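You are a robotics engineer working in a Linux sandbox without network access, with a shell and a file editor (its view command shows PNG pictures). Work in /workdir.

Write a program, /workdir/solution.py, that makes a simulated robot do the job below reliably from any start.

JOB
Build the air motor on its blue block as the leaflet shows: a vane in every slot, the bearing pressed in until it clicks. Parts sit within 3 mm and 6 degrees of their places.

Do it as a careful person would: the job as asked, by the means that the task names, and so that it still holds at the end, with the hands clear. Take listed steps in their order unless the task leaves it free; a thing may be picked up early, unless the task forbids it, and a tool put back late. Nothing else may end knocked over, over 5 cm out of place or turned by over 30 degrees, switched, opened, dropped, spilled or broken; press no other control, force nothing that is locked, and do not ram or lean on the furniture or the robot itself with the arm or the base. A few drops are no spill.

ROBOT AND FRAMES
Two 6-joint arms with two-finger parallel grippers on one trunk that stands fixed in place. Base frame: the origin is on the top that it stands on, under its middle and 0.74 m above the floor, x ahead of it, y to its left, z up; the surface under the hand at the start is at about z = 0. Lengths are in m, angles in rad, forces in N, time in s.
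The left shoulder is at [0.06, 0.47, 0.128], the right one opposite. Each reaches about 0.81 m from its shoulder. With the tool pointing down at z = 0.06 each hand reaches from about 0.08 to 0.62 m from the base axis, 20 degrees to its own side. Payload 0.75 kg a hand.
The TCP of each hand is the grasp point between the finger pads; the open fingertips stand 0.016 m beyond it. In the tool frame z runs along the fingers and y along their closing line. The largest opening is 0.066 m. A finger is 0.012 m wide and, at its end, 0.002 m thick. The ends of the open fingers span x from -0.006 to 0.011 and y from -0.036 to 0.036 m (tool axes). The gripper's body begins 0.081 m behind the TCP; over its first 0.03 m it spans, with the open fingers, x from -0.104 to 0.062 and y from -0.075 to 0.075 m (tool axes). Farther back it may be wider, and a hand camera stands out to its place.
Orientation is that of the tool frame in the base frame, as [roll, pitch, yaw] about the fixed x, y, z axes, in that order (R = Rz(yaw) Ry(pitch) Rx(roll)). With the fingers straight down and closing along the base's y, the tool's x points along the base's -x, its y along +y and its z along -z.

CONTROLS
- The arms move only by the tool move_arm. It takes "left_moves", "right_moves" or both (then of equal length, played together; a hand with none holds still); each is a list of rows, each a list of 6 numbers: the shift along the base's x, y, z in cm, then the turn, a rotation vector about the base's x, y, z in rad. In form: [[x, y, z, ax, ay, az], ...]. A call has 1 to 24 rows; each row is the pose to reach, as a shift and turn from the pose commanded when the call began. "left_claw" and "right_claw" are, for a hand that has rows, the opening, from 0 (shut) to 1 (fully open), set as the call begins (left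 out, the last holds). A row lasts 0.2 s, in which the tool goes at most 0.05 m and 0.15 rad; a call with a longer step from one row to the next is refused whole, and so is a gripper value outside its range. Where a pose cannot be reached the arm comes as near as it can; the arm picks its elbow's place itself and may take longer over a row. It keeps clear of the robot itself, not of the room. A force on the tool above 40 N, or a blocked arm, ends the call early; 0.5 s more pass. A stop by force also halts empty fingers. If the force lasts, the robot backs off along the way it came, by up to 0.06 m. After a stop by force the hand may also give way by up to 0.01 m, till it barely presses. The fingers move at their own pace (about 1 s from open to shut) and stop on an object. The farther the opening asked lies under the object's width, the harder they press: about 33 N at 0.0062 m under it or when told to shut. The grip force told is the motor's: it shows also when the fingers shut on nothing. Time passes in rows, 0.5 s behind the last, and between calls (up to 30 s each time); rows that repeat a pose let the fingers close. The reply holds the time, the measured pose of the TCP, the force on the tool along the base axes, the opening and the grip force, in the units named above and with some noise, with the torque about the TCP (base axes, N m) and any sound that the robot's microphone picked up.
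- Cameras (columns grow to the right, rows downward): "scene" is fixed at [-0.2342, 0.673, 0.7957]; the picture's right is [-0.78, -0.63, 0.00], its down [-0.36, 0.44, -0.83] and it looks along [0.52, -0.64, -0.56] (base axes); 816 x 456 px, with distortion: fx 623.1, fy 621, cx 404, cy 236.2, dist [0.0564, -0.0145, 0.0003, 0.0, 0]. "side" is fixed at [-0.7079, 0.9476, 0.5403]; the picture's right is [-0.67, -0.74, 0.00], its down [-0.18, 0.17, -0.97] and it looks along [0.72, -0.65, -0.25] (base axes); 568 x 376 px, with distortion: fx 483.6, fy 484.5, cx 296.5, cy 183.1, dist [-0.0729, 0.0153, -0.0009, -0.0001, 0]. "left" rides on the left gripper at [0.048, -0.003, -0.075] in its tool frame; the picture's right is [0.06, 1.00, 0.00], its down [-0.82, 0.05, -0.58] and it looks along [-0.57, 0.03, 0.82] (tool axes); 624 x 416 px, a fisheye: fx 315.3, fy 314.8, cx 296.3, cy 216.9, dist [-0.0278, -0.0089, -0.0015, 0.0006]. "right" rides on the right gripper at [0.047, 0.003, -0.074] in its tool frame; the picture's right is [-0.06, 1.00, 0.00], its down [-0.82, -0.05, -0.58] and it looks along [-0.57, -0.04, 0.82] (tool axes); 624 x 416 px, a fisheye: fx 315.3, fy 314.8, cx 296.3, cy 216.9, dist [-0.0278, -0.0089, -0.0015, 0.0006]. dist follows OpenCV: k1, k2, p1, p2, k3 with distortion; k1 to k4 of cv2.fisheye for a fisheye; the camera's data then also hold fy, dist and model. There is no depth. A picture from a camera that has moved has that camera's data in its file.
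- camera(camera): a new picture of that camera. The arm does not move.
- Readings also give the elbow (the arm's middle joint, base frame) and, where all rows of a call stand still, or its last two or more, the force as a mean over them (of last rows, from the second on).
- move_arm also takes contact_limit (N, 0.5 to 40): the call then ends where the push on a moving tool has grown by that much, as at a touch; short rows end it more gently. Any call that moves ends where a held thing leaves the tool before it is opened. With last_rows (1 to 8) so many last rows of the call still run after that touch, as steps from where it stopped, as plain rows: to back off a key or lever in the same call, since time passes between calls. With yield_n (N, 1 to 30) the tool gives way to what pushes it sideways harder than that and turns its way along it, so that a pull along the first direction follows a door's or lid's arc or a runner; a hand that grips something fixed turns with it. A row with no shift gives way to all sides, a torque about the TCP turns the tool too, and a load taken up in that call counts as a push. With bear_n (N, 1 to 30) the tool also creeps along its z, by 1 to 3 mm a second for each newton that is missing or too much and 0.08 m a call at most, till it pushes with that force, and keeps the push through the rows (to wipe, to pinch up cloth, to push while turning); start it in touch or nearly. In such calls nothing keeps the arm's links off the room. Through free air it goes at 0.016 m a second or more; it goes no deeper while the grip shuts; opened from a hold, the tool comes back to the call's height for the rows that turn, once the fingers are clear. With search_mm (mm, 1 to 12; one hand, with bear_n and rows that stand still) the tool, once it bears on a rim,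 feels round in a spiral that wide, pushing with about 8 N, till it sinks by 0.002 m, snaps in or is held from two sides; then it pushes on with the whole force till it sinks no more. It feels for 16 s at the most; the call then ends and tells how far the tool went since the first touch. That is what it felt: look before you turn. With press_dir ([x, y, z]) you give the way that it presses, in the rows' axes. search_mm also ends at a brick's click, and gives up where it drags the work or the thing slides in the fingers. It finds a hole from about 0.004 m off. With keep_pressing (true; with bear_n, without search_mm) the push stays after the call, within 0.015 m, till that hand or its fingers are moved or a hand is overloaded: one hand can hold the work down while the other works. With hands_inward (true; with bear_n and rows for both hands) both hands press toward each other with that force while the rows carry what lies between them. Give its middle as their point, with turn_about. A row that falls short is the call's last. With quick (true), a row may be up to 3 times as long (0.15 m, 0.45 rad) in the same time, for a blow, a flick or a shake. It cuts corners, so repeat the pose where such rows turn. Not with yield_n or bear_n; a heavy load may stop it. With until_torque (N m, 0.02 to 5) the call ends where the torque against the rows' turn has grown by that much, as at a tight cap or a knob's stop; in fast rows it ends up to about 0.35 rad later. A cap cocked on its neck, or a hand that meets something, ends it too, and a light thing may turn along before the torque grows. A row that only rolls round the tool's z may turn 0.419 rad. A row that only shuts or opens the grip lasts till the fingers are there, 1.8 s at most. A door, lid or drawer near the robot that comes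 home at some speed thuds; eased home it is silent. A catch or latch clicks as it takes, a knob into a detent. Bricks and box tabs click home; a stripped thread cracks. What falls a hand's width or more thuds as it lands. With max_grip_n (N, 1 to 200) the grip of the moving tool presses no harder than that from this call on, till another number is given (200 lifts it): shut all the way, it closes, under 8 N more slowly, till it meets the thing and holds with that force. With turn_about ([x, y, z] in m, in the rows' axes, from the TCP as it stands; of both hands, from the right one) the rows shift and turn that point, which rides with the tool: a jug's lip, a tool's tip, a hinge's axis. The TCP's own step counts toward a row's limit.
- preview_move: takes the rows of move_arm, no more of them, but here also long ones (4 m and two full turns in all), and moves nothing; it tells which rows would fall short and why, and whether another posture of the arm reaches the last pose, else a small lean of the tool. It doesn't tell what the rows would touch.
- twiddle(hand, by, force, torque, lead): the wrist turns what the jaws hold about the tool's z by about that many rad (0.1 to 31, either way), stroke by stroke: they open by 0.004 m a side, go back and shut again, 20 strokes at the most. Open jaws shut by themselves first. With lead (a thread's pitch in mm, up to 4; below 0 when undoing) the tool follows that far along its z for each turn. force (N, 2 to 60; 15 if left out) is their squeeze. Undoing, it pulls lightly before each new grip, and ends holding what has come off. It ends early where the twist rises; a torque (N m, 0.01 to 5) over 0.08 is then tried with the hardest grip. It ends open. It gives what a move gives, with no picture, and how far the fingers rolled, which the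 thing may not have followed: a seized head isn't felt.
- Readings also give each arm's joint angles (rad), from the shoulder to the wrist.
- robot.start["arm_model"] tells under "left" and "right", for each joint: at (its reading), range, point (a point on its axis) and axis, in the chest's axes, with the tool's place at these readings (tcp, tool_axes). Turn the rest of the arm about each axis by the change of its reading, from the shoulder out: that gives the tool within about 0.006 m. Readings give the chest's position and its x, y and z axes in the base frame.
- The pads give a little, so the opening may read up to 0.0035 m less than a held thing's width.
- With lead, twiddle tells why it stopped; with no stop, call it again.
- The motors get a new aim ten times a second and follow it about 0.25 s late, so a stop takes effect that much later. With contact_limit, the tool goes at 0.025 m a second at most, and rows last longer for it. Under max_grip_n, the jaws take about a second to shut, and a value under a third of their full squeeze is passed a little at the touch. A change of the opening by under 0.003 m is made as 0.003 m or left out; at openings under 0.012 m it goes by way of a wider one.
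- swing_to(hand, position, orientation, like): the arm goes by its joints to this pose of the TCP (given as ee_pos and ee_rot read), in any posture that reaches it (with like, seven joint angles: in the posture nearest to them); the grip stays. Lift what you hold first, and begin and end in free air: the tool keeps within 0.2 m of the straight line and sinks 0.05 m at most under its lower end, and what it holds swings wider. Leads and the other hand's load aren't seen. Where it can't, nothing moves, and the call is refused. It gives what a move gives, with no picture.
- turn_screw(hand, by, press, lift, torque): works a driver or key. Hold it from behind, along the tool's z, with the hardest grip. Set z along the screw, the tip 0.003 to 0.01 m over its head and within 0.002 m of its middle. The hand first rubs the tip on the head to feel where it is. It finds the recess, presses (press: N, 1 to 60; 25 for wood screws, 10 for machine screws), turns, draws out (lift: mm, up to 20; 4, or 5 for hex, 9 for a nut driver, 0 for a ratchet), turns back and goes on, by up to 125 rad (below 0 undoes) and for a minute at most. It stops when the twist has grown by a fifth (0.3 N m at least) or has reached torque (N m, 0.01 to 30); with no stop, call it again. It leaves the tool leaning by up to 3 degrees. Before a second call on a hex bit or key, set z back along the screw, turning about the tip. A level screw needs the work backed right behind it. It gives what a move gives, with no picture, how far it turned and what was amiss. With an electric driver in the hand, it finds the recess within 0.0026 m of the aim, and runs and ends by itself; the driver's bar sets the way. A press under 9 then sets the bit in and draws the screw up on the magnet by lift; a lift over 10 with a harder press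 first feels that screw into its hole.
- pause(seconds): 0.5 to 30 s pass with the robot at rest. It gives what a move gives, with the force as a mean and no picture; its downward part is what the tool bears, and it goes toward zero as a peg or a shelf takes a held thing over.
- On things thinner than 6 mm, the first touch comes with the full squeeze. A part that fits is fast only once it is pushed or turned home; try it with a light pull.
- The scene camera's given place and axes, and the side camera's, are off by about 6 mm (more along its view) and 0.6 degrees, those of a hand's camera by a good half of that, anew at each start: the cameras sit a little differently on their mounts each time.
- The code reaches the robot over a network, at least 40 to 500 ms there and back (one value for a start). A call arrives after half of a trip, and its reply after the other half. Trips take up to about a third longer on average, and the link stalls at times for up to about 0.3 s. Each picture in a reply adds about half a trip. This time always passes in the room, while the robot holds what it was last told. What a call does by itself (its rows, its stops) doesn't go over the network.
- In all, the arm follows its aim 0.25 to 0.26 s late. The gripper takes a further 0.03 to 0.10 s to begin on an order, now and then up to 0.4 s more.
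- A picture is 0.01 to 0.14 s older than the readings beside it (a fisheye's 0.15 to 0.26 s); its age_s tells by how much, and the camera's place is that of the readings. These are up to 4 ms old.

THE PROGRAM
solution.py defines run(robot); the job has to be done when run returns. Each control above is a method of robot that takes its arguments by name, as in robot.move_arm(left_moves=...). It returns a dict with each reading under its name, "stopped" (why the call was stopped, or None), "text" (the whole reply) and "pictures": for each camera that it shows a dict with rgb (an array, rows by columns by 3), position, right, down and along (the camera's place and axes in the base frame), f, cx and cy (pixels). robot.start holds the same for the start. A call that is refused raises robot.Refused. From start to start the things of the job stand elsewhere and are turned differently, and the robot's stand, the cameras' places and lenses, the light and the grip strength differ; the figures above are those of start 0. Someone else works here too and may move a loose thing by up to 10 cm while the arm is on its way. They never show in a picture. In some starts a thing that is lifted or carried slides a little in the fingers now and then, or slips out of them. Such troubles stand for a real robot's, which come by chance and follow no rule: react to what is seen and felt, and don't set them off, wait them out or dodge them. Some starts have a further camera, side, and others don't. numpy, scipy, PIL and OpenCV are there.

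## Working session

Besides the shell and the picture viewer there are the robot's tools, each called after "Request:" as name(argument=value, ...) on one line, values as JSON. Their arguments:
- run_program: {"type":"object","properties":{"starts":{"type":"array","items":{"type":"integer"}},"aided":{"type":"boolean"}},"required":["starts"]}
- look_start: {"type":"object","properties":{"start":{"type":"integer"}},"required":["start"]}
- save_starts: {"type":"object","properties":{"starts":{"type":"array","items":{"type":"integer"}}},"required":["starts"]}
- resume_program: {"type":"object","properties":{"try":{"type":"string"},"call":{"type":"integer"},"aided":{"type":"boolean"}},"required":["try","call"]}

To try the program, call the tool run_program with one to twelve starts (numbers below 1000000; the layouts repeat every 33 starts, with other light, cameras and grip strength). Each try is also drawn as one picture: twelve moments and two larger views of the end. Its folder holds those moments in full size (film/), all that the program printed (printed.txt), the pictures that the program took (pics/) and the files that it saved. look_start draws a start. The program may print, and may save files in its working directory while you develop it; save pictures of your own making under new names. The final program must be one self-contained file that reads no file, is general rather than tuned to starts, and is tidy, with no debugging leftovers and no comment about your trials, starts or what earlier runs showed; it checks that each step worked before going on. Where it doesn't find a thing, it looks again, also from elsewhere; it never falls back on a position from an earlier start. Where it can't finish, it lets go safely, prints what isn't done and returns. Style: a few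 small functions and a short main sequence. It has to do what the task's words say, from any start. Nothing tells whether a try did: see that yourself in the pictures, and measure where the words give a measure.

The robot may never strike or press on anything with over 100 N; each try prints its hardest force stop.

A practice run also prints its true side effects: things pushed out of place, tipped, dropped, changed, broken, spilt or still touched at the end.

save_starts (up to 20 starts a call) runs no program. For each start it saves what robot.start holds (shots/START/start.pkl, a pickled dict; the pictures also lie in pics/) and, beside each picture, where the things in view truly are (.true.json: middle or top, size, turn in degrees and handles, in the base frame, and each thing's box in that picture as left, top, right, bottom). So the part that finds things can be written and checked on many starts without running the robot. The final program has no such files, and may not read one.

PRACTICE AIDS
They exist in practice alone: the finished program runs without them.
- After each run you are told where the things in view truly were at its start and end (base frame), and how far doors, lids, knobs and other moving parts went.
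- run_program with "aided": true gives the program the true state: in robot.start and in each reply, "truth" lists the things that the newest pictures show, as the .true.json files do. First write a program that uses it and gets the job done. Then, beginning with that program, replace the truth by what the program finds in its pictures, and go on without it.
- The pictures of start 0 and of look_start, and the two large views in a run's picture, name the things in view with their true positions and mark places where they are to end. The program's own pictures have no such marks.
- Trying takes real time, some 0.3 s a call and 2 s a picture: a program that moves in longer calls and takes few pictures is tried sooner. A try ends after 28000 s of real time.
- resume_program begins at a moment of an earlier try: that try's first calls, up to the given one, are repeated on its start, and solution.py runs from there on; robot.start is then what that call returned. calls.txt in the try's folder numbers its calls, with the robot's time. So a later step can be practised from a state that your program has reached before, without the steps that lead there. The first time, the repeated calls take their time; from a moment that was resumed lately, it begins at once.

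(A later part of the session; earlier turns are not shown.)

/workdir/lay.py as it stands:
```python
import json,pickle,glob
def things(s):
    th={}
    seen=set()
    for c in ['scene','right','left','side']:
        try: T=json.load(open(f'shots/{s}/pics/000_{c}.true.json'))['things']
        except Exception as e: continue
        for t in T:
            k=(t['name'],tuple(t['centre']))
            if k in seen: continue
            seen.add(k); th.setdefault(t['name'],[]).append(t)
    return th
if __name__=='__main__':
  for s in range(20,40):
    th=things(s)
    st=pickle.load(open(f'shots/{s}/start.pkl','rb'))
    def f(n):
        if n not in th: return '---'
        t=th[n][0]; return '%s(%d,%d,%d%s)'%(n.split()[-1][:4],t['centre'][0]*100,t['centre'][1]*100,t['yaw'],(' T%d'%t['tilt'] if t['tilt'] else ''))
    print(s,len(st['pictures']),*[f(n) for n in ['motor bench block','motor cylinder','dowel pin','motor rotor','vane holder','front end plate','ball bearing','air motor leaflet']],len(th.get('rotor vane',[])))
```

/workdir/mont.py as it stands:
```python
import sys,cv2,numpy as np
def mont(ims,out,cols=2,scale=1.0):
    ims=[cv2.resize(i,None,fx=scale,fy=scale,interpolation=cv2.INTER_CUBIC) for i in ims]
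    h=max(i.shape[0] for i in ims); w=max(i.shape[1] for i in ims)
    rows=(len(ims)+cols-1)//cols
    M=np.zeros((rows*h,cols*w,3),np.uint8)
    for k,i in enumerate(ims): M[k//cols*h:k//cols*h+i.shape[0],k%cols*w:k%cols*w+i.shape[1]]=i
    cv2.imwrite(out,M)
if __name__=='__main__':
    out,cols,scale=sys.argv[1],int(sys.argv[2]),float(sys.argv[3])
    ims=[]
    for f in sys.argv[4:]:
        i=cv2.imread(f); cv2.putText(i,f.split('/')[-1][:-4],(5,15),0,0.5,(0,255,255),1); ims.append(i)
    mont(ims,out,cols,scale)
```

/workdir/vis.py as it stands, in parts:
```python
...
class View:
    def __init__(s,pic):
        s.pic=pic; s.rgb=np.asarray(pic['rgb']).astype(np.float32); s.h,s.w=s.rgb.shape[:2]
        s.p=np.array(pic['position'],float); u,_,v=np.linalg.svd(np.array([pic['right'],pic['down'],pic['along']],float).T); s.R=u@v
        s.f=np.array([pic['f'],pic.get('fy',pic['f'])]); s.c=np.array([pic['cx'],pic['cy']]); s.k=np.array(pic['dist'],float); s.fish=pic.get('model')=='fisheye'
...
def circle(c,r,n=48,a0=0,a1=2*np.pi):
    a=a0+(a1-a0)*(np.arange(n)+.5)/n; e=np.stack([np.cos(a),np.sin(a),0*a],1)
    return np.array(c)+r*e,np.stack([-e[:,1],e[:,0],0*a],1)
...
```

View /workdir/v/a.png

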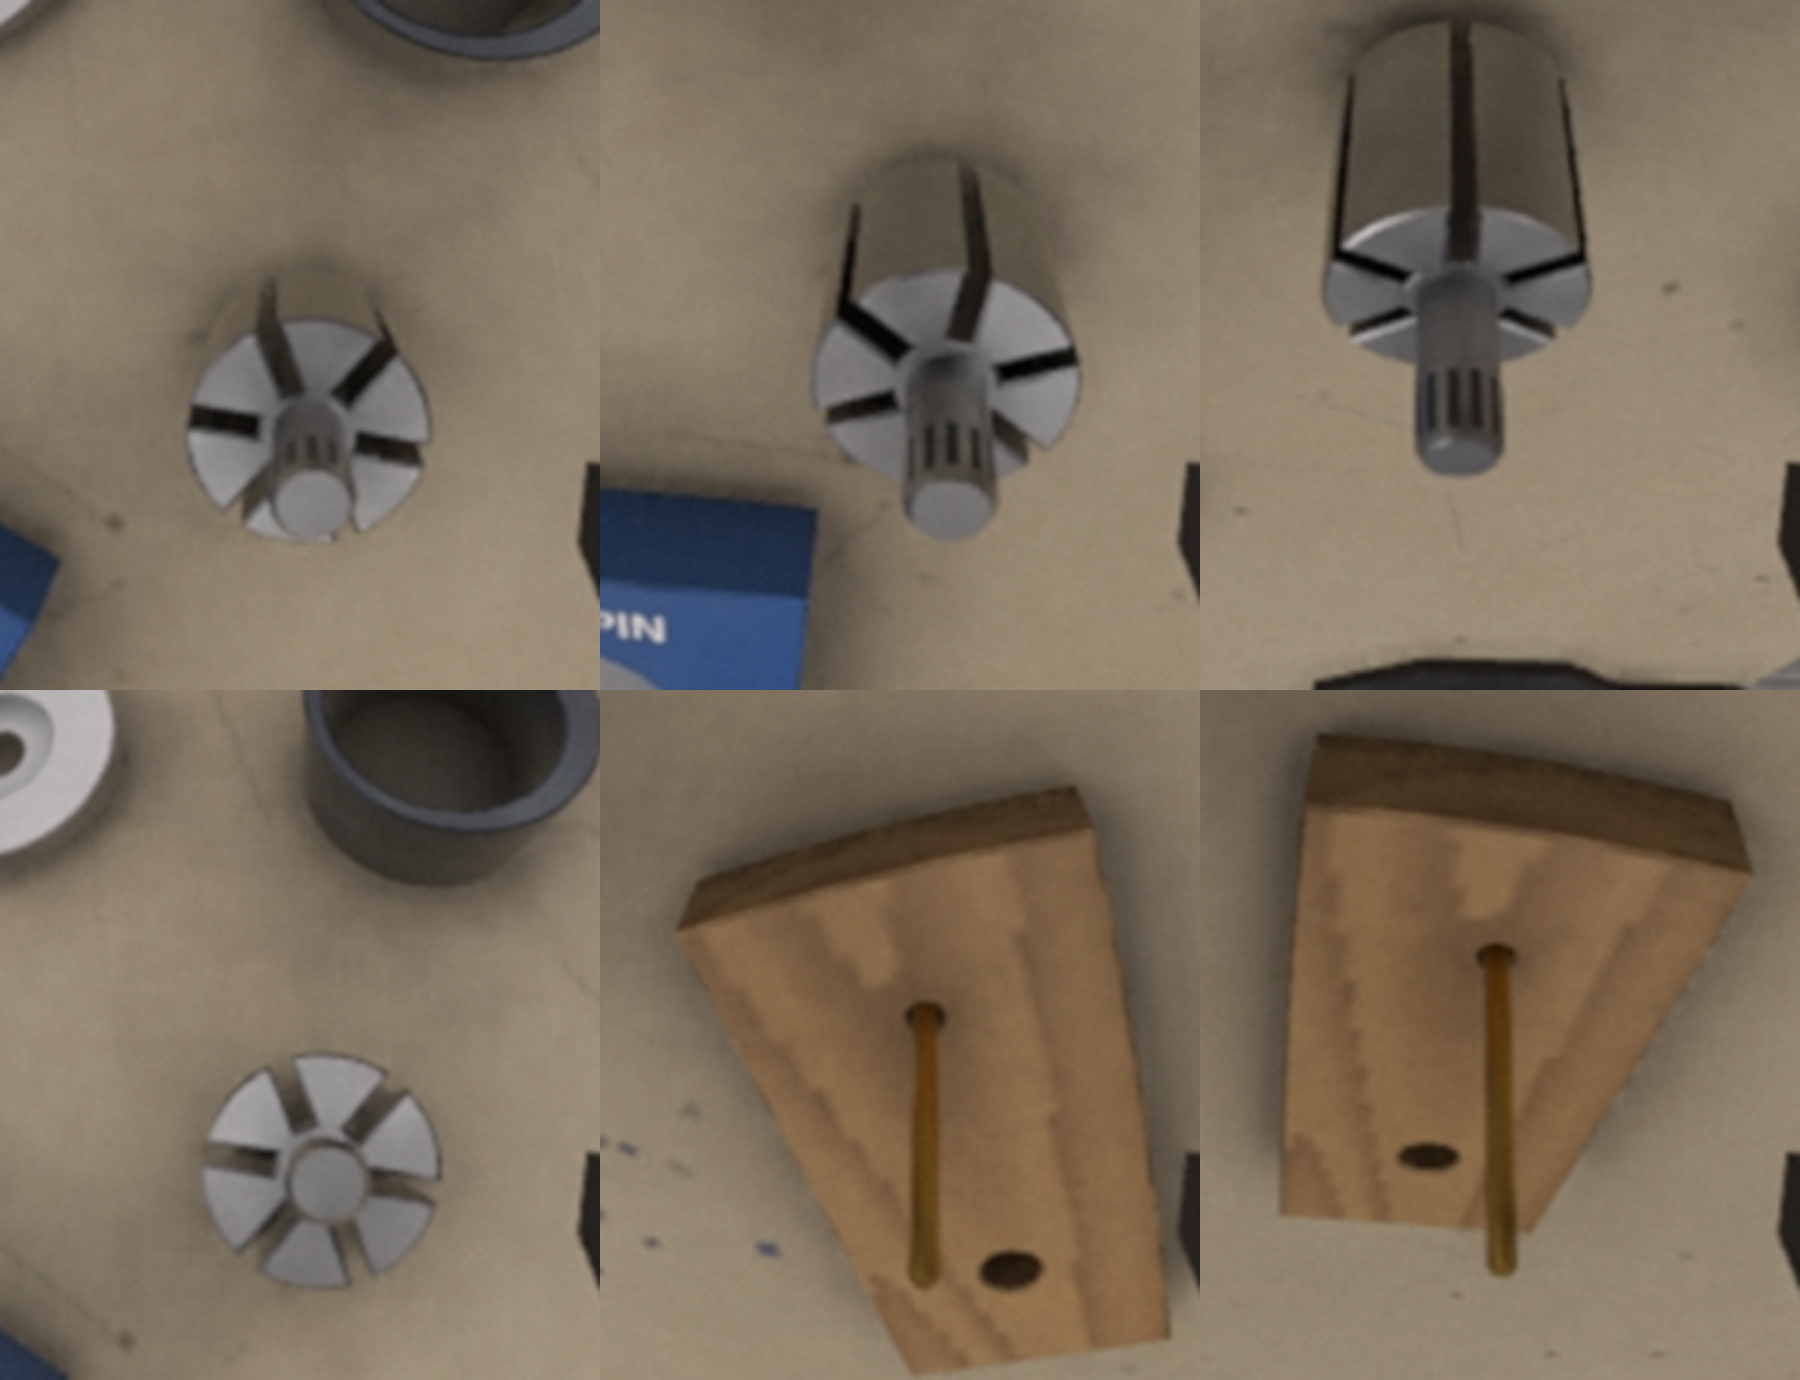

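```bash
cd /workdir; cat > core.py <<'E'
import pickle
import cv2
import numpy as np
from scipy.linalg import block_diag
from scipy.spatial.transform import Rotation

MM = 1e-3
TURN = 2 * np.pi


# ---------------------------------------------------------------- poses

def pose(shift=(0, 0, 0), turn=(0, 0, 0)):
    """Homogeneous matrix from a shift and a rotation vector."""
    T = np.eye(4)
    T[:3, :3] = cv2.Rodrigues(np.array(turn, float))[0]
    T[:3, 3] = shift
    return T


def flat(x, y, yaw, z=0.0):
    return pose((x, y, z), (0, 0, yaw))


def inverse(T):
    U = np.eye(4)
    U[:3, :3] = T[:3, :3].T
    U[:3, 3] = -T[:3, 3] @ T[:3, :3]
    return U


def apply(T, points):
    return np.asarray(points, float) @ T[:3, :3].T + T[:3, 3]


def turn_of(T):
    return Rotation.from_matrix(T[:3, :3]).as_rotvec()


def yaw_of(T):
    return np.arctan2(T[1, 0], T[0, 0])


def tilt_of(T):
    return np.arccos(np.clip(T[2, 2], -1, 1))


def wrap(angle, period=TURN):
    return (angle + period / 2) % period - period / 2


def pointing_down(yaw, lean=0.0):
    """Tool orientation whose camera looks towards yaw; the fingers lean that way by lean."""
    return pose(turn=(0, 0, yaw)) @ pose(turn=(0, np.pi - lean, 0))


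# ---------------------------------------------------------------- arm geometry

UPPER_ARM, FOREARM, HAND = np.array([0.06, 0, 0.3]), 0.3, 0.2
LOWEST = np.array([-3.0, -1.75, 0.1, -2.9, 0.25, -2.92])
HIGHEST = np.array([3.0, 1.19, 3.0, 2.9, 2.14, 2.92])


def links(shoulder, q):
    """Frames at the shoulder, elbow, wrist and TCP."""
    upper = pose(shoulder, (0, 0, q[0])) @ pose(turn=(0, q[1], 0))
    fore = upper @ pose(UPPER_ARM, (0, q[2], 0))
    wrist = fore @ pose((0, 0, FOREARM), (0, 0, q[3])) @ pose(turn=(0, q[4], 0))
    return upper, fore, wrist, wrist @ pose((0, 0, HAND), (0, 0, q[5]))


def joints_for(shoulder, T):
    """Joint angles (elbow up) for a TCP pose; NaN where it is out of reach."""
    w = T[:3, 3] - HAND * T[:3, 2] - shoulder
    d, upper = np.linalg.norm(w), np.linalg.norm(UPPER_ARM)
    if not 0.02 < d < upper + FOREARM:
        return np.full(6, np.nan)
    waist, slope = np.arctan2(w[1], w[0]), np.arctan2(np.hypot(w[0], w[1]), w[2])
    lift = slope - np.arccos((upper ** 2 + d * d - FOREARM ** 2) / (2 * upper * d)) - np.arctan2(*UPPER_ARM[::2])
    fore = slope + np.arccos((FOREARM ** 2 + d * d - upper ** 2) / (2 * FOREARM * d))
    M = (pose(turn=(0, 0, waist)) @ pose(turn=(0, fore, 0))).T @ T
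    return np.array([waist, lift, fore - lift, np.arctan2(M[1, 2], M[0, 2]),
                     np.arccos(np.clip(M[2, 2], -1, 1)), np.arctan2(M[2, 1], -M[2, 0])])


def read_pose(reply, side):
    T = pose(reply[side + '_ee_pos'])
    T[:3, :3] = Rotation.from_euler('xyz', reply[side + '_ee_rot']).as_matrix()
    return T


# ---------------------------------------------------------------- pictures

class Picture:
    def __init__(self, data):
        self.rgb = np.asarray(data['rgb']).astype(np.float32)
        self.eye = pose(data['position'])
        self.eye[:3, :3] = Rotation.from_matrix(np.array([data[k] for k in ('right', 'down', 'along')]).T).as_matrix()
        self.focal = np.array([data['f'], data.get('fy', data['f'])])
        self.middle = np.array([data['cx'], data['cy']])
        self.dist = np.append(data.get('dist', []), np.zeros(5))
        self.fisheye = data.get('model') == 'fisheye'
        self.mask = np.zeros(self.rgb.shape[:2], np.float32)
        self.mask[3:-3, 3:-3] = 1
        if self.fisheye:
            v, u = np.indices(self.mask.shape)
            self.mask[np.hypot(u - self.middle[0], v - self.middle[1]) > self.focal[0]] = 0

    def pixels(self, X):
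        """Pixels of points given in the camera's frame."""
        k = self.dist
        if self.fisheye:
            r = np.hypot(X[..., 0], X[..., 1]) + 1e-12
            t = np.arctan2(r, X[..., 2])
            gain = t * np.polyval([k[3], k[2], k[1], k[0], 1], t * t) / r
            return X[..., :2] * gain[..., None] * self.focal + self.middle
        xy = np.clip(X[..., :2] / np.maximum(X[..., 2:], 1e-3), -1.2, 1.2)
        gain = np.polyval([k[4], k[1], k[0], 1], np.sum(xy * xy, -1))
        return xy * gain[..., None] * self.focal + self.middle

    def sample(self, image, uv):
        uv = uv.astype(np.float32)
        return cv2.remap(image, uv[..., 0], uv[..., 1], cv2.INTER_LINEAR, borderMode=cv2.BORDER_CONSTANT)

    def normals(self, X, tangents):
        uv = self.pixels(X)
        t = self.pixels(X + 1e-4 * tangents) - uv
        t /= np.linalg.norm(t, axis=-1, keepdims=True) + 1e-12
        return uv, t[..., ::-1] * [-1, 1]

    def edges(self, X, tangents, colours, reach):
        """The strongest fitting edge within reach pixels across each outline point."""
        uv, normal = self.normals(X, tangents)
        steps = np.arange(-reach - 2.5, reach + 2.51, 0.5)
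        grid = uv[:, None] + steps[:, None] * normal[:, None]
        profile = sum(self.sample(self.rgb, grid + k * normal[:, None, ::-1] * [1, -1]) for k in (-1, 0, 1)) / 3
        kernel = np.arange(-2, 2.1, 0.5)
        kernel = -kernel * np.exp(-kernel ** 2)
        fall = np.lib.stride_tricks.sliding_window_view(profile, 9, axis=1) @ (2 * kernel / np.abs(kernel).sum())
        strength, steps = contrast(fall, colours[:, None]), steps[4:-4]
        a, b, c = strength[:, :-2], strength[:, 1:-1], strength[:, 2:]
        peaks = np.sqrt(np.maximum(b - 3, 0)) * (b >= a) * (b > c) * np.exp(-0.5 * (steps[1:-1] / reach) ** 2)
        best = np.arange(len(uv)), np.argmax(peaks, 1)
        a, b, c = a[best], b[best], c[best]
        offset = steps[best[1] + 1] + 0.25 * np.clip((a - c) / np.minimum(a - 2 * b + c, -1e-6), -1, 1)
        seen = self.sample(self.mask, uv[None])[0] > 0.99
        return uv + offset[:, None] * normal, normal, seen, seen & (peaks[best] > 0)


def contrast(fall, colours):
    """How far a colour falls: along the given weights, or in any way where these are zero."""
    grey = fall.mean(-1)
    anyway = np.sqrt(grey ** 2 + 2 * np.sum((fall - grey[..., None]) ** 2, -1))
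    return np.where(np.any(colours != 0, -1), np.sum(fall * colours, -1), anyway)


def adjust(picture, curves, mean, cov, reaches):
    """Gaussian update of the parameters of curves(x) -> (points, tangents, colours, visible), by the picture's edges."""
    root = np.linalg.cholesky(cov)
    z = np.zeros(len(mean))
    for reach in reaches:
        points, tangents, colours, visible = curves(mean + root @ z, True)
        found, normal, seen, ok = picture.edges(points, tangents, colours, reach)
        seen, ok = seen & visible, ok & visible

        def misses(y):
            return np.sum((picture.pixels(curves(mean + root @ y, False)[0]) - found) * normal, 1)

        before = misses(z)
        J = np.stack([(misses(z + d) - before) / 1e-3 for d in 1e-3 * np.eye(len(z))], 1)
        step = np.zeros(len(z))
        for scale in reach / np.array([2, 3, 4, 5, 5]):
            weight = ok / (1 + ((before + J @ step) / scale) ** 2) ** 2 / scale ** 2
            H = (J.T * weight) @ J + np.eye(len(z))
            step = -np.linalg.solve(H, (J.T * weight) @ before + z)
        z = z + step
    adjust.last = found, normal, ok, misses(z), seen
    return mean + root @ z, root @ np.linalg.inv(H) @ root.T, seen, ok & (np.abs(misses(z)) < 0.8)


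# ---------------------------------------------------------------- outlines

ANY, BRIGHT, BLUE = np.zeros(3), np.ones(3) / 3, np.array([-1.0, 0, 1])


def curve(points, tangents, colour):
    """Outline rows: point, tangent, and the colour that falls from the tangent's left to its right."""
    return np.hstack([points, np.broadcast_to(tangents, points.shape), np.broadcast_to(colour, points.shape)])


def arc(middle, radius, colour, n, start=0.0, end=TURN):
    a = start + (end - start) * (np.arange(n) + 0.5) / n
    out = np.stack([np.cos(a), np.sin(a), 0 * a], 1)
    return curve((np.array(middle) + radius * out) * MM, np.cross([0, 0, 1], out), colour)


def line(a, b, colour, n):
    a, b = np.array(a, float), np.array(b, float)
    return curve((a + (b - a) * (np.arange(n)[:, None] + 0.5) / n) * MM, (b - a) / np.linalg.norm(b - a), colour)


def oblong(x, y, z, colour, spacing):
    corners = np.array([(x, -y, z), (x, y, z), (-x, y, z), (-x, -y, z), (x, -y, z)])
    return np.vstack([line(a, b, colour, max(1, int(np.linalg.norm(b - a) / spacing)))
                      for a, b in zip(corners, corners[1:])])


def flanks(eye, radius, low, high, colour, n):
    """The two lines along which an eye sees the side of an upright round bar end."""
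    towards = np.arctan2(eye[1], eye[0])
    half = np.arccos(min(radius * MM / (np.hypot(eye[0], eye[1]) + 1e-9), 1))
    (x0, y0), (x1, y1) = [radius * np.array([np.cos(a), np.sin(a)]) for a in (towards + half, towards - half)]
    return np.vstack([line((x0, y0, low), (x0, y0, high), colour, n), line((x1, y1, high), (x1, y1, low), colour, n)])


def placed(T, outline):
    return np.hstack([apply(T, outline[:, :3]), outline[:, 3:6] @ T[:3, :3].T, outline[:, 6:]])
E
cat > dbg.py <<'E'
from core import *
from mont import mont
np.set_printoptions(precision=2,suppress=True,linewidth=170)
def draw(pic,uvs,scale=3,crop=None):
    im=cv2.resize(pic.rgb[...,::-1].astype(np.uint8),None,fx=scale,fy=scale,interpolation=cv2.INTER_CUBIC)
    for k,uv in enumerate(uvs):
        for u in uv:
            if np.all(np.abs(u)<5000): cv2.circle(im,tuple(int(x) for x in np.round((u+.5)*scale-.5)),1,[(0,255,0),(0,0,255),(0,255,255),(255,0,255)][k%4],-1)
    if crop is not None: im=im[crop[1]*scale:crop[3]*scale,crop[0]*scale:crop[2]*scale]
    return im
E
cat > t6.py <<'E'
from dbg import *
from lay import things
def T_of(p): T=pose(p[0]); T[:3,:3]=p[1]; return T
BLOCK=np.vstack([oblong(60,55,34,BLUE,5),arc((0,0,31.55),28.66,[1,0,0],60),arc((0,0,31.55),6.3,-BRIGHT,20),arc((0,24.6,31.55),2.17,-BRIGHT,10)])
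class Cal:
    def __init__(s,side,l0,b):
        s.sh=np.array([.06,.47 if side=='left' else -.47,.128]); s.M=inverse(T_of(l0['pose']))@Picture(l0['pic']).eye
        s.x=np.r_[np.zeros(14),b['centre'][:2],np.radians(b['yaw'])]
        s.P=np.diag(np.r_[.02,.004,.015,.03,.03,.06,.002,.008,.003,.003,.006,.006,.006,.006,.0005,.0005,.005]**2)
    def hand(s,x,q):
        qq=q+x[:6]; qq[1]+=x[6]*np.sin(q[1]+.2); qq[2]+=x[7]*np.sin(q[1]+q[2]); return links(s.sh,qq)[3]
    def mount(s,x): return s.M@pose(x[8:11],x[11:14])
    def see(s,l,reaches):
        pic=Picture(l['pic']); q=joints_for(s.sh,T_of(l['pose']))
        def curves(x,full):
            o=placed(inverse(s.hand(x,q+x[17:])@s.mount(x))@flat(*x[14:17]),BLOCK); return o[:,:3],o[:,3:6],o[:,6:],True
        x,P,seen,good=adjust(pic,curves,np.r_[s.x,np.zeros(6)],block_diag(s.P,np.eye(6)*1e-6),reaches)
        if good.sum()>110: s.x,s.P=x[:17],P[:17,:17]
        return good.sum(),x[17:]
if __name__=='__main__':
  out={}
  for run,s,side in (('006',0,'right'),('006',5,'right'),('006',5,'left'),('006',26,'right'),('006',26,'left'),('008',5,'right')):
    L=[l for l in pickle.load(open(f'runs/{run}_start{s}/log.pkl','rb')) if l['side']==side and l['tag']=='block']
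    C=Cal(side,L[0],things(s)['motor bench block'][0]); G=[];N=[]
    for k,l in enumerate(L):
        g,n=C.see(l,(30,20,12,8,4,2.5,2.5) if k<5 else (6,4,2.5,2.5)); G.append(int(g)); N.append(n)
        if k in (3,5,len(L)-1): print(s,side,k,C.x[:14]*1e3,'sd',np.sqrt(np.diag(C.P))[8:11]*1e3)
    print(G,np.std(N,0)*1e3); out[run,s,side]=C
  pickle.dump({k:(c.x,c.P,c.M) for k,c in out.items()},open('cal.pkl','wb'))
E
time python3 t6.py
```

```text
0 right 3 [ 13.01  -1.28  -0.34 -29.82  -4.85 -46.75  -0.35   0.28   2.59  -1.43  -8.26   1.5    1.99  -0.26] sd [0.64 0.85 0.82]
0 right 5 [ 12.35  -0.7    0.65 -30.41  -5.36 -50.93  -0.17  -0.17   2.29  -1.47  -8.79   1.45   1.99  -0.2 ] sd [0.48 0.6  0.49]
0 right 29 [ 12.91  -0.95   2.61 -30.99  -5.37 -50.73   0.47  -1.13   2.65  -1.35  -8.96   1.85   0.85  -1.05] sd [0.35 0.24 0.25]
[182, 170, 177, 182, 174, 153, 162, 175, 162, 172, 166, 176, 150, 182, 179, 168, 156, 158, 162, 182, 171, 164, 163, 170, 178, 155, 152, 144, 151, 181] [0.32 0.42 0.26 0.28 0.36 0.34]
5 right 3 [ -5.41   6.68  -8.52  -9.62  29.29 -49.5    0.7   -2.48   1.47  -0.44   1.69   0.34   3.59   1.48] sd [0.48 0.55 0.78]
5 right 5 [ -4.59   6.97  -7.44 -10.89  28.47 -47.69   0.59  -3.11   1.28  -0.35   1.27   0.86   4.75   2.42] sd [0.41 0.5  0.68]
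5 right 29 [ -4.53   4.01  -1.44 -11.04  27.9  -48.67  -0.43  -3.67   0.98  -0.54   0.94   0.79   5.47   3.06] sd [0.31 0.23 0.27]
[182, 160, 180, 153, 167, 170, 153, 159, 177, 174, 177, 157, 176, 162, 167, 153, 168, 153, 148, 148, 125, 161, 129, 165, 172, 163, 163, 155, 109, 164] [0.42 0.3  0.28 0.39 0.32 0.32]
5 left 3 [-18.34  -4.26   3.73  24.68 -32.46 -68.79  -0.13   0.95   0.49  -0.68  -2.84  -4.13   4.41   2.13] sd [0.56 0.94 0.89]
5 left 5 [-18.43  -4.02   4.06  25.33 -33.09 -65.81   0.05   1.08   0.73  -0.49  -3.06  -4.19   3.32   1.33] sd [0.46 0.53 0.56]
5 left 29 [-18.29  -4.03   4.34  24.87 -34.89 -67.38   0.36   0.93   0.6   -0.3   -3.07  -3.99   4.69   2.35] sd [0.32 0.23 0.29]
[157, 169, 180, 174, 163, 179, 140, 171, 177, 147, 175, 132, 146, 175, 161, 165, 163, 135, 137, 174, 176, 174, 174, 168, 156, 164, 166, 158, 178, 167] [0.28 0.26 0.25 0.17 0.32 0.2 ]
26 right 3 [ -2.2   -1.97   0.36  14.25  -6.46 -15.51   0.06  -0.11   2.22  -2.41   8.37  -6.38   4.71   2.62] sd [0.54 0.61 0.84]
26 right 5 [ -2.38  -2.48   1.08  14.53  -6.75 -17.51   0.01  -0.25   2.12  -2.4    8.53  -6.5    4.34   2.32] sd [0.45 0.5  0.74]
26 right 6 [ -2.32  -2.22   1.05  14.46  -6.72 -17.03  -0.09  -0.35   2.1   -2.44   8.47  -6.71   4.49   2.43] sd [0.43 0.46 0.67]
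[159, 156, 154, 175, 151, 155, 152] [0.29 0.14 0.1  0.2  0.09 0.12]
26 left 3 [ -8.39  -6.4    8.61 -30.62 -43.73  61.06   0.61   3.32  -3.44  -0.52   4.13  -5.78  -0.28   1.35] sd [0.48 0.74 0.96]
26 left 5 [ -7.29  -7.34   8.5  -32.07 -43.06  65.12   0.74   3.45  -3.33  -0.77   4.67  -6.19  -0.55   1.3 ] sd [0.43 0.66 0.81]
26 left 17 [ -6.62  -8.87   6.09 -32.48 -41.83  67.47   2.43   4.43  -3.3   -1.21   5.5   -5.77  -1.51   0.63] sd [0.33 0.32 0.41]
[165, 163, 160, 165, 170, 155, 147, 181, 158, 175, 147, 174, 171, 128, 165, 179, 160, 171] [0.34 0.51 0.48 0.33 0.32 0.18]
5 right 3 [ -4.19   6.71  -7.01 -10.46  26.33 -42.37   0.46  -1.92   1.14   0.49   0.49   3.29   6.42   3.55] sd [0.41 0.51 0.66]
5 right 5 [ -4.41   7.55  -4.49 -10.29  26.91 -42.54  -0.2   -3.98   1.01   0.41   0.23   2.76   6.96   4.03] sd [0.37 0.41 0.46]
[172, 172, 167, 155, 168, 130] [0.31 0.43 0.27 0.17 0.18 0.15]
real	0m3.889s
user	0m3.555s
sys	0m0.409s
```

```bash
cd /workdir; cat > t7.py <<'E'
from t6 import *
L=pickle.load(open('runs/008_start5/log.pkl','rb')); th=things(5)
C=Cal('right',L[0],th['motor bench block'][0]); C.x,C.P,M=pickle.load(open('cal.pkl','rb'))['006',5,'right']; C.M=M
def cyl(g,eye): return np.vstack([arc((0,0,g[0]),g[1],ANY,60),arc((g[2],g[3],g[0]),g[4],ANY,50),arc((g[5],g[6],g[0]),g[7],-BRIGHT,12)])
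def rotor(g,eye):
    z,r,hw,r0,zt,rs,rt=g
    one=np.vstack([line((r0+1,hw,z),(r-1,hw,z),BRIGHT,5),line((r-1,-hw,z),(r0+1,-hw,z),BRIGHT,5),line((r0,-1,z),(r0,1,z),BRIGHT,2),arc((0,0,z),r,[0,0,1],8,.2,np.pi/3-.2)])
    return np.vstack([placed(flat(0,0,k*np.pi/3),one) for k in range(6)]+[arc((0,0,zt),rt,ANY,20),flanks(eye,rs,z+3,zt-3,ANY,8)])
def plate(g,eye):
    z,r,rs,zs,rh,px,py,pr=g
    return np.vstack([arc((0,0,z),r,[0,0,1],60),arc((0,0,z),rs,BRIGHT*-1,40),arc((0,0,zs),rh,-BRIGHT,20),arc((px,py,z),pr,-BRIGHT,12)])
def bearing(g,eye):
    z,r,r1,r2,ri=g; RED=np.array([1,-.5,-.5])
    return np.vstack([arc((0,0,z),r,ANY,40),arc((0,0,z),r1,RED,40),arc((0,0,z),r2,-RED,30),arc((0,0,z),ri,-BRIGHT,20)])
def pinh(g,eye):
    hx,hy,z,px,r,rx,rr,pr=g; WOOD=np.array([1,0,-1])
    return np.vstack([oblong(hx,hy,z,WOOD,5),arc((px,0,z),r,-BRIGHT,12),arc((rx,0,z),rr,-BRIGHT,16),placed(pose((px*MM,0,0)),flanks(eye-[px*MM,0,0],pr,25,70,[0,0,-1],12))])
def vaneh(g,eye):
    hx,hy,z,pitch,sw,sl,vz,vw,vl=g; WOOD=np.array([1,0,-1])
    return np.vstack([oblong(hx,hy,z,WOOD,5)]+[placed(pose(((k-2.5)*pitch*MM,0,0)),np.vstack([oblong(sw,sl,z,-BRIGHT,1.9)[[0,1,2,3,4,5,6,7]],oblong(vw,vl,vz,ANY,1.4)])) for k in range(6)])
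ims=[]
for tag,name,fn,g0,gs,dy in (('motor cylinder',0,cyl,[45,29,0,-2.5,23,0,24.6,2.3],[.3,.3,2,2,1,.01,1,.5],0),('motor rotor',0,rotor,[56,20,2.1,8.5,83,6,4.8],[3,.3,.5,1,.5,.3,.5],0),('front end plate',0,plate,[12,29,14,4,6.4,0,24.6,2.3],[.3,.3,.5,1,.5,.01,1,.5],0),('ball bearing',0,bearing,[8,14,12,8,6.2],[.3,.3,1,1,.5],0),('dowel pin','rotor holder',pinh,[65,32,19,38,3,-25,6.5,2],[.3,.3,.5,1,.5,8,1,.3],0),('rotor vane','vane holder',vaneh,[112,23,18,36,2.2,6.2,50,1.5,5.5],[.3,.3,.3,.2,.4,.4,.4,.3,.3],0)):
    t=th[name or tag][0]; x0=np.r_[t['centre'][:2],np.radians(t['yaw']),g0]; P0=np.diag(np.r_[.001,.001,.02,gs]**2)
    x=x0.copy()
    for rep in range(3):
        P=P0*(1 if rep==0 else .3)
        for l in [l for l in L if l['tag']==tag]:
            pic=Picture(l['pic']); q=joints_for(C.sh,T_of(l['pose']))
            def curves(y,full):
                T=inverse(C.hand(C.x,q+y[-6:])@C.mount(C.x))@flat(*y[:3]); o=placed(T,fn(y[3:-6],inverse(T)[:3,3])); return o[:,:3],o[:,3:6],o[:,6:],True
            y,Q,seen,good=adjust(pic,curves,np.r_[x,np.zeros(6)],block_diag(P,np.eye(6)*1e-6),(10,6,4,2.5,2.5) if rep==0 else (3,2.5,2))
            x,P=y[:-6],Q[:-6,:-6]
            if rep==2:
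                uv=pic.pixels(curves(y,0)[0]); ims.append(draw(pic,[uv[good],uv[~good]],2,(200,0,400,220)))
    print(tag,(x[:3]-x0[:3])*1e3,x[3:],'sd',np.sqrt(np.diag(P))[3:])
mont(ims[:1]+ims[2:],'v/a.png',5,.9)
E
time python3 t7.py
```

```text
motor cylinder [-2.77  0.34 -3.45] [45.2  29.09 -0.13 -4.4  24.81  0.   24.74  2.22] sd [0.16 0.06 0.07 0.04 0.06 0.01 0.08 0.04]
motor rotor [ -1.94  -0.3  -13.6 ] [55.86 19.34  2.2   7.71 83.37  6.01  4.91] sd [0.3  0.05 0.02 0.06 0.23 0.03 0.04]
front end plate [ -2.69  -0.37 -15.65] [12.02 28.75 14.93  6.15  6.47  0.   24.82  2.45] sd [0.15 0.06 0.04 0.17 0.03 0.01 0.08 0.04]
ball bearing [-2.42 -1.2  -0.01] [ 7.99 13.8  11.51  8.23  6.42] sd [0.16 0.04 0.03 0.03 0.03]
dowel pin [-0.37 -1.19 -0.9 ] [ 65.26  31.83  19.37  38.02   3.01 -30.12   6.42   1.82] sd [0.13 0.06 0.25 0.14 0.07 0.17 0.08 0.03]
rotor vane [ -3.1   -1.31 -12.55] [112.55  23.3   17.96  36.19   2.46   6.72  50.41   1.39   5.43] sd [0.1  0.03 0.12 0.04 0.05 0.09 0.11 0.02 0.06]
real	0m3.379s
user	0m3.342s
sys	0m0.215s
```

View /workdir/v/a.png

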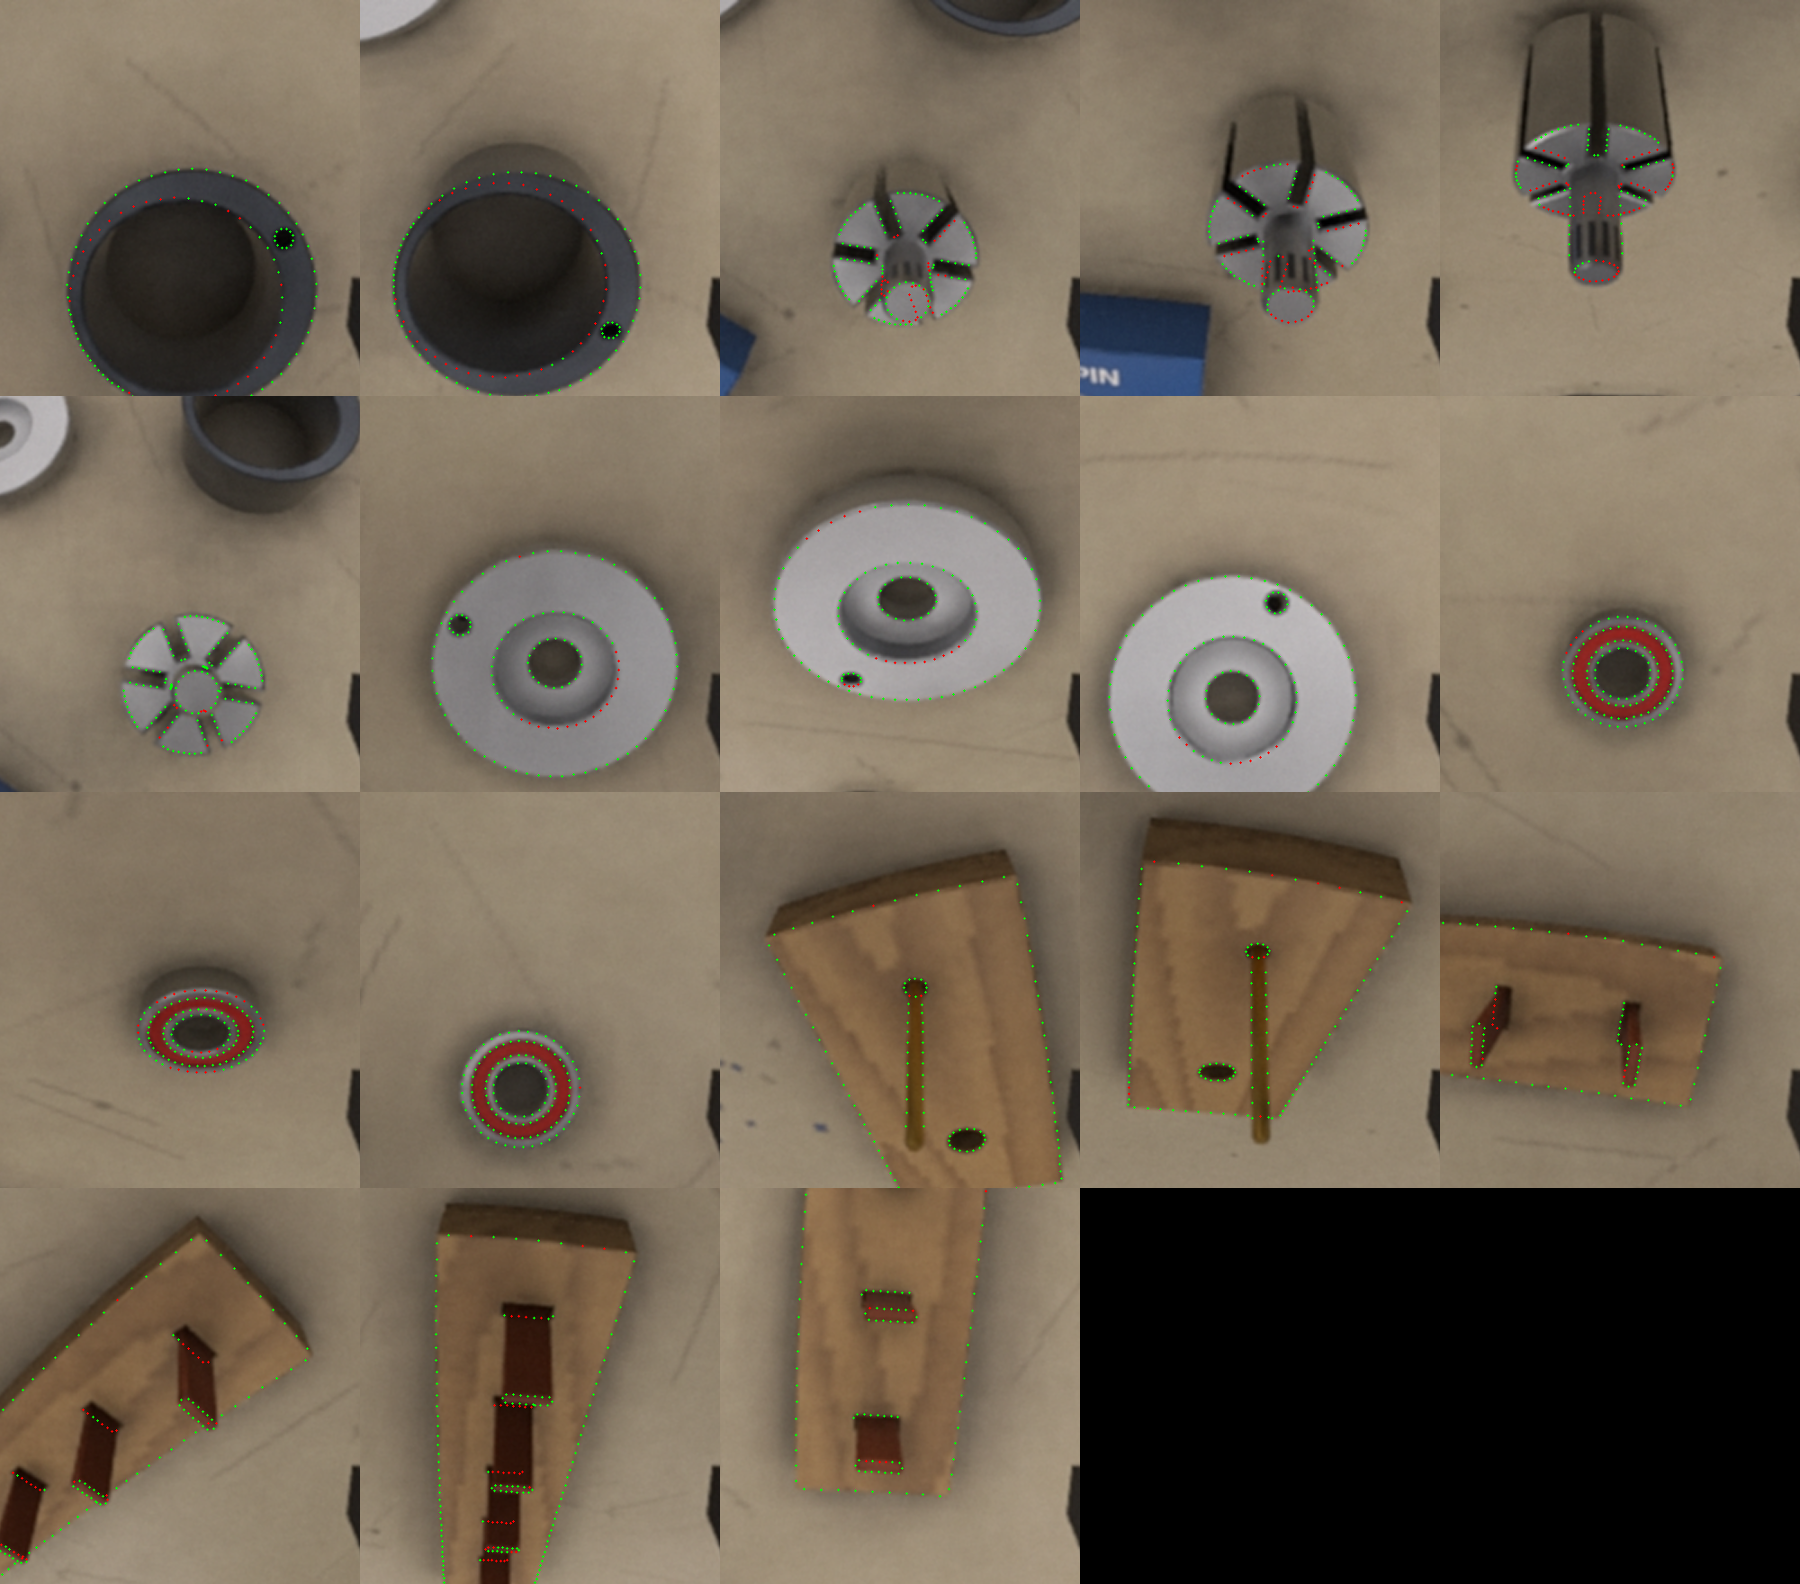

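```bash
cd /workdir
sed -i 's/\[45,29,0,-2.5,23,0,24.6,2.3\],\[.3,.3,2,2,1,.01,1,.5\]/[45,29,0,-2.7,22.7,0,24.7,2.2],[.3,.3,.01,.3,.3,.01,1,.5]/' t7.py; python3 t7.py | head -1
cat > t8.py <<'E'
from t6 import *
from scipy.optimize import brentq
CAL=pickle.load(open('cal.pkl','rb'))
views=[]
for l in pickle.load(open('runs/007_start0/log.pkl','rb')):
    if l['tag']=='claw' and l['width']>.015: views.append((l,CAL['006',0,'right']))
for s,side in ((0,'right'),(5,'right'),(5,'left'),(26,'right'),(26,'left')):
    L=[l for l in pickle.load(open(f'runs/006_start{s}/log.pkl','rb')) if l['side']==side]
    views+=[(L[k],CAL['006',s,side]) for k in (0,3)]
def fingers(g,w):
    A,B,C,D=g.reshape(4,3); o=[]
    for sg in (1,-1):
        f=lambda p:np.array([p[0],sg*(p[1]+w*500),p[2]])
        o+=[line(f(B),f(A),-sg*BRIGHT,6),line(f(C),f(B),-sg*BRIGHT,16),line(f(A),f(D),-sg*BRIGHT,16)]
    return np.vstack(o)
def back(pic,M,uv,y):
    from scipy.optimize import fsolve
    r=fsolve(lambda v:pic.pixels(apply(inverse(M),[v[0],y,v[1]]))-uv,[0,0]); return np.array([r[0],y,r[1]])*1e3
l,(x,P,M)=views[5]; pic=Picture(l['pic']); M=M@pose(x[8:11],x[11:14])
for uv,y in (((386,162),.033),((383,190),.033),((420,300),.035),((470,195),.050),((195,172),-.033),((201,195),-.033)): print(uv,back(pic,M,np.array(uv,float),y))
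g=np.r_[back(pic,M,np.array([386,162.]),.033),back(pic,M,np.array([383,190.]),.033),back(pic,M,np.array([420,300.]),.035),back(pic,M,np.array([470,195.]),.05)]; g[1::3]-=33
for rep in range(3):
    G=np.diag(np.array([2,1,2,2,1,2,2,2,2,3,3,3.])**2)*(1 if rep==0 else .3); ims=[]
    for l,(x,P,M) in views:
        pic=Picture(l['pic'])
        def curves(y,full):
            o=placed(inverse(M@pose(y[12:15],y[15:18])),fingers(y[:12],l['width']+y[18])); return o[:,:3],o[:,3:6],o[:,6:],True
        y,Q,seen,good=adjust(pic,curves,np.r_[g,x[8:14],0],block_diag(G,P[8:14,8:14],[[.0003**2]]),(12,8,4,2.5,2.5))
        g,G=y[:12],Q[:12,:12]
        if rep==2: print(good.sum(),(y[12:18]-x[8:14])*1e3,y[18]*1e3); uv=pic.pixels(curves(y,0)[0]); ims.append(draw(pic,[uv[good],uv[~good]],2,(100,130,500,330)))
    print(g.reshape(4,3))
mont([ims[i] for i in (0,4,5,9,11,13)],'v/a.png',2,1)
E
python3 t8.py
```

```text
motor cylinder [-2.74  0.28 -4.05] [45.32 29.05 -0.   -2.93 23.54 -0.   24.72  2.22] sd [0.16 0.06 0.01 0.04 0.05 0.01 0.07 0.03]
(386, 162) [ 9.32 33.   13.08]
(383, 190) [-1.99 33.   13.64]
(420, 300) [-10.72  35.   -29.93]
(470, 195) [ 13.2   50.   -15.78]
(195, 172) [  8.49 -33.    15.  ]
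(201, 195) [ -1.37 -33.    15.54]
[[  8.19  -1.05  15.57]
 [ -2.62  -1.03  15.2 ]
 [-12.14   0.86 -29.6 ]
 [ 12.93  17.27 -15.68]]
[[  7.65  -1.15  15.7 ]
 [ -2.17  -1.03  15.88]
 [-13.36   1.42 -29.23]
 [ 13.39  16.75 -15.88]]
17 [-0.03  0.02 -0.01  0.03  0.05 -0.  ] 0.020773552121776374
10 [ 0.04  0.06 -0.03  0.1  -0.38  0.5 ] 0.15731084058522543
7 [ 0.01  0.09 -0.07  0.09 -0.01  0.  ] -0.007893828574579558
9 [ 0.02 -0.06  0.04 -0.08 -0.02 -0.07] -0.0790032166755645
18 [ 0.14 -0.02 -0.02 -0.09 -1.99  3.18] -0.19427054274954236
18 [-0.14 -0.06  0.03 -0.06  0.83 -0.86] -0.021804960447077887
4 [-0.11 -0.09  0.05 -0.1   1.16 -1.63] -0.10167599511556413
5 [-0.11  0.01  0.01  0.03  0.99 -1.28] 0.08074812531045868
12 [-0.09 -0.02  0.03  0.01  1.12 -1.65] 0.05956603845151214
12 [ 0.01 -0.06  0.01 -0.11 -0.07  0.02] -0.163576091913966
11 [ 0.12 -0.18 -0.05 -0.24 -0.02 -0.47] -0.05219638464372226
13 [ 0.04  0.14 -0.08  0.06 -0.84  1.21] 0.0006954084558147438
14 [ 0.02 -0.19  0.24 -0.05 -0.4   0.5 ] 0.114846296418957
21 [-0.08 -0.33  0.34 -0.18  0.35 -0.38] 0.04041586408238206
[[  7.09  -1.09  16.01]
 [ -2.15  -1.03  16.21]
 [-13.89   1.68 -29.05]
 [ 15.55  17.48 -14.82]]
```

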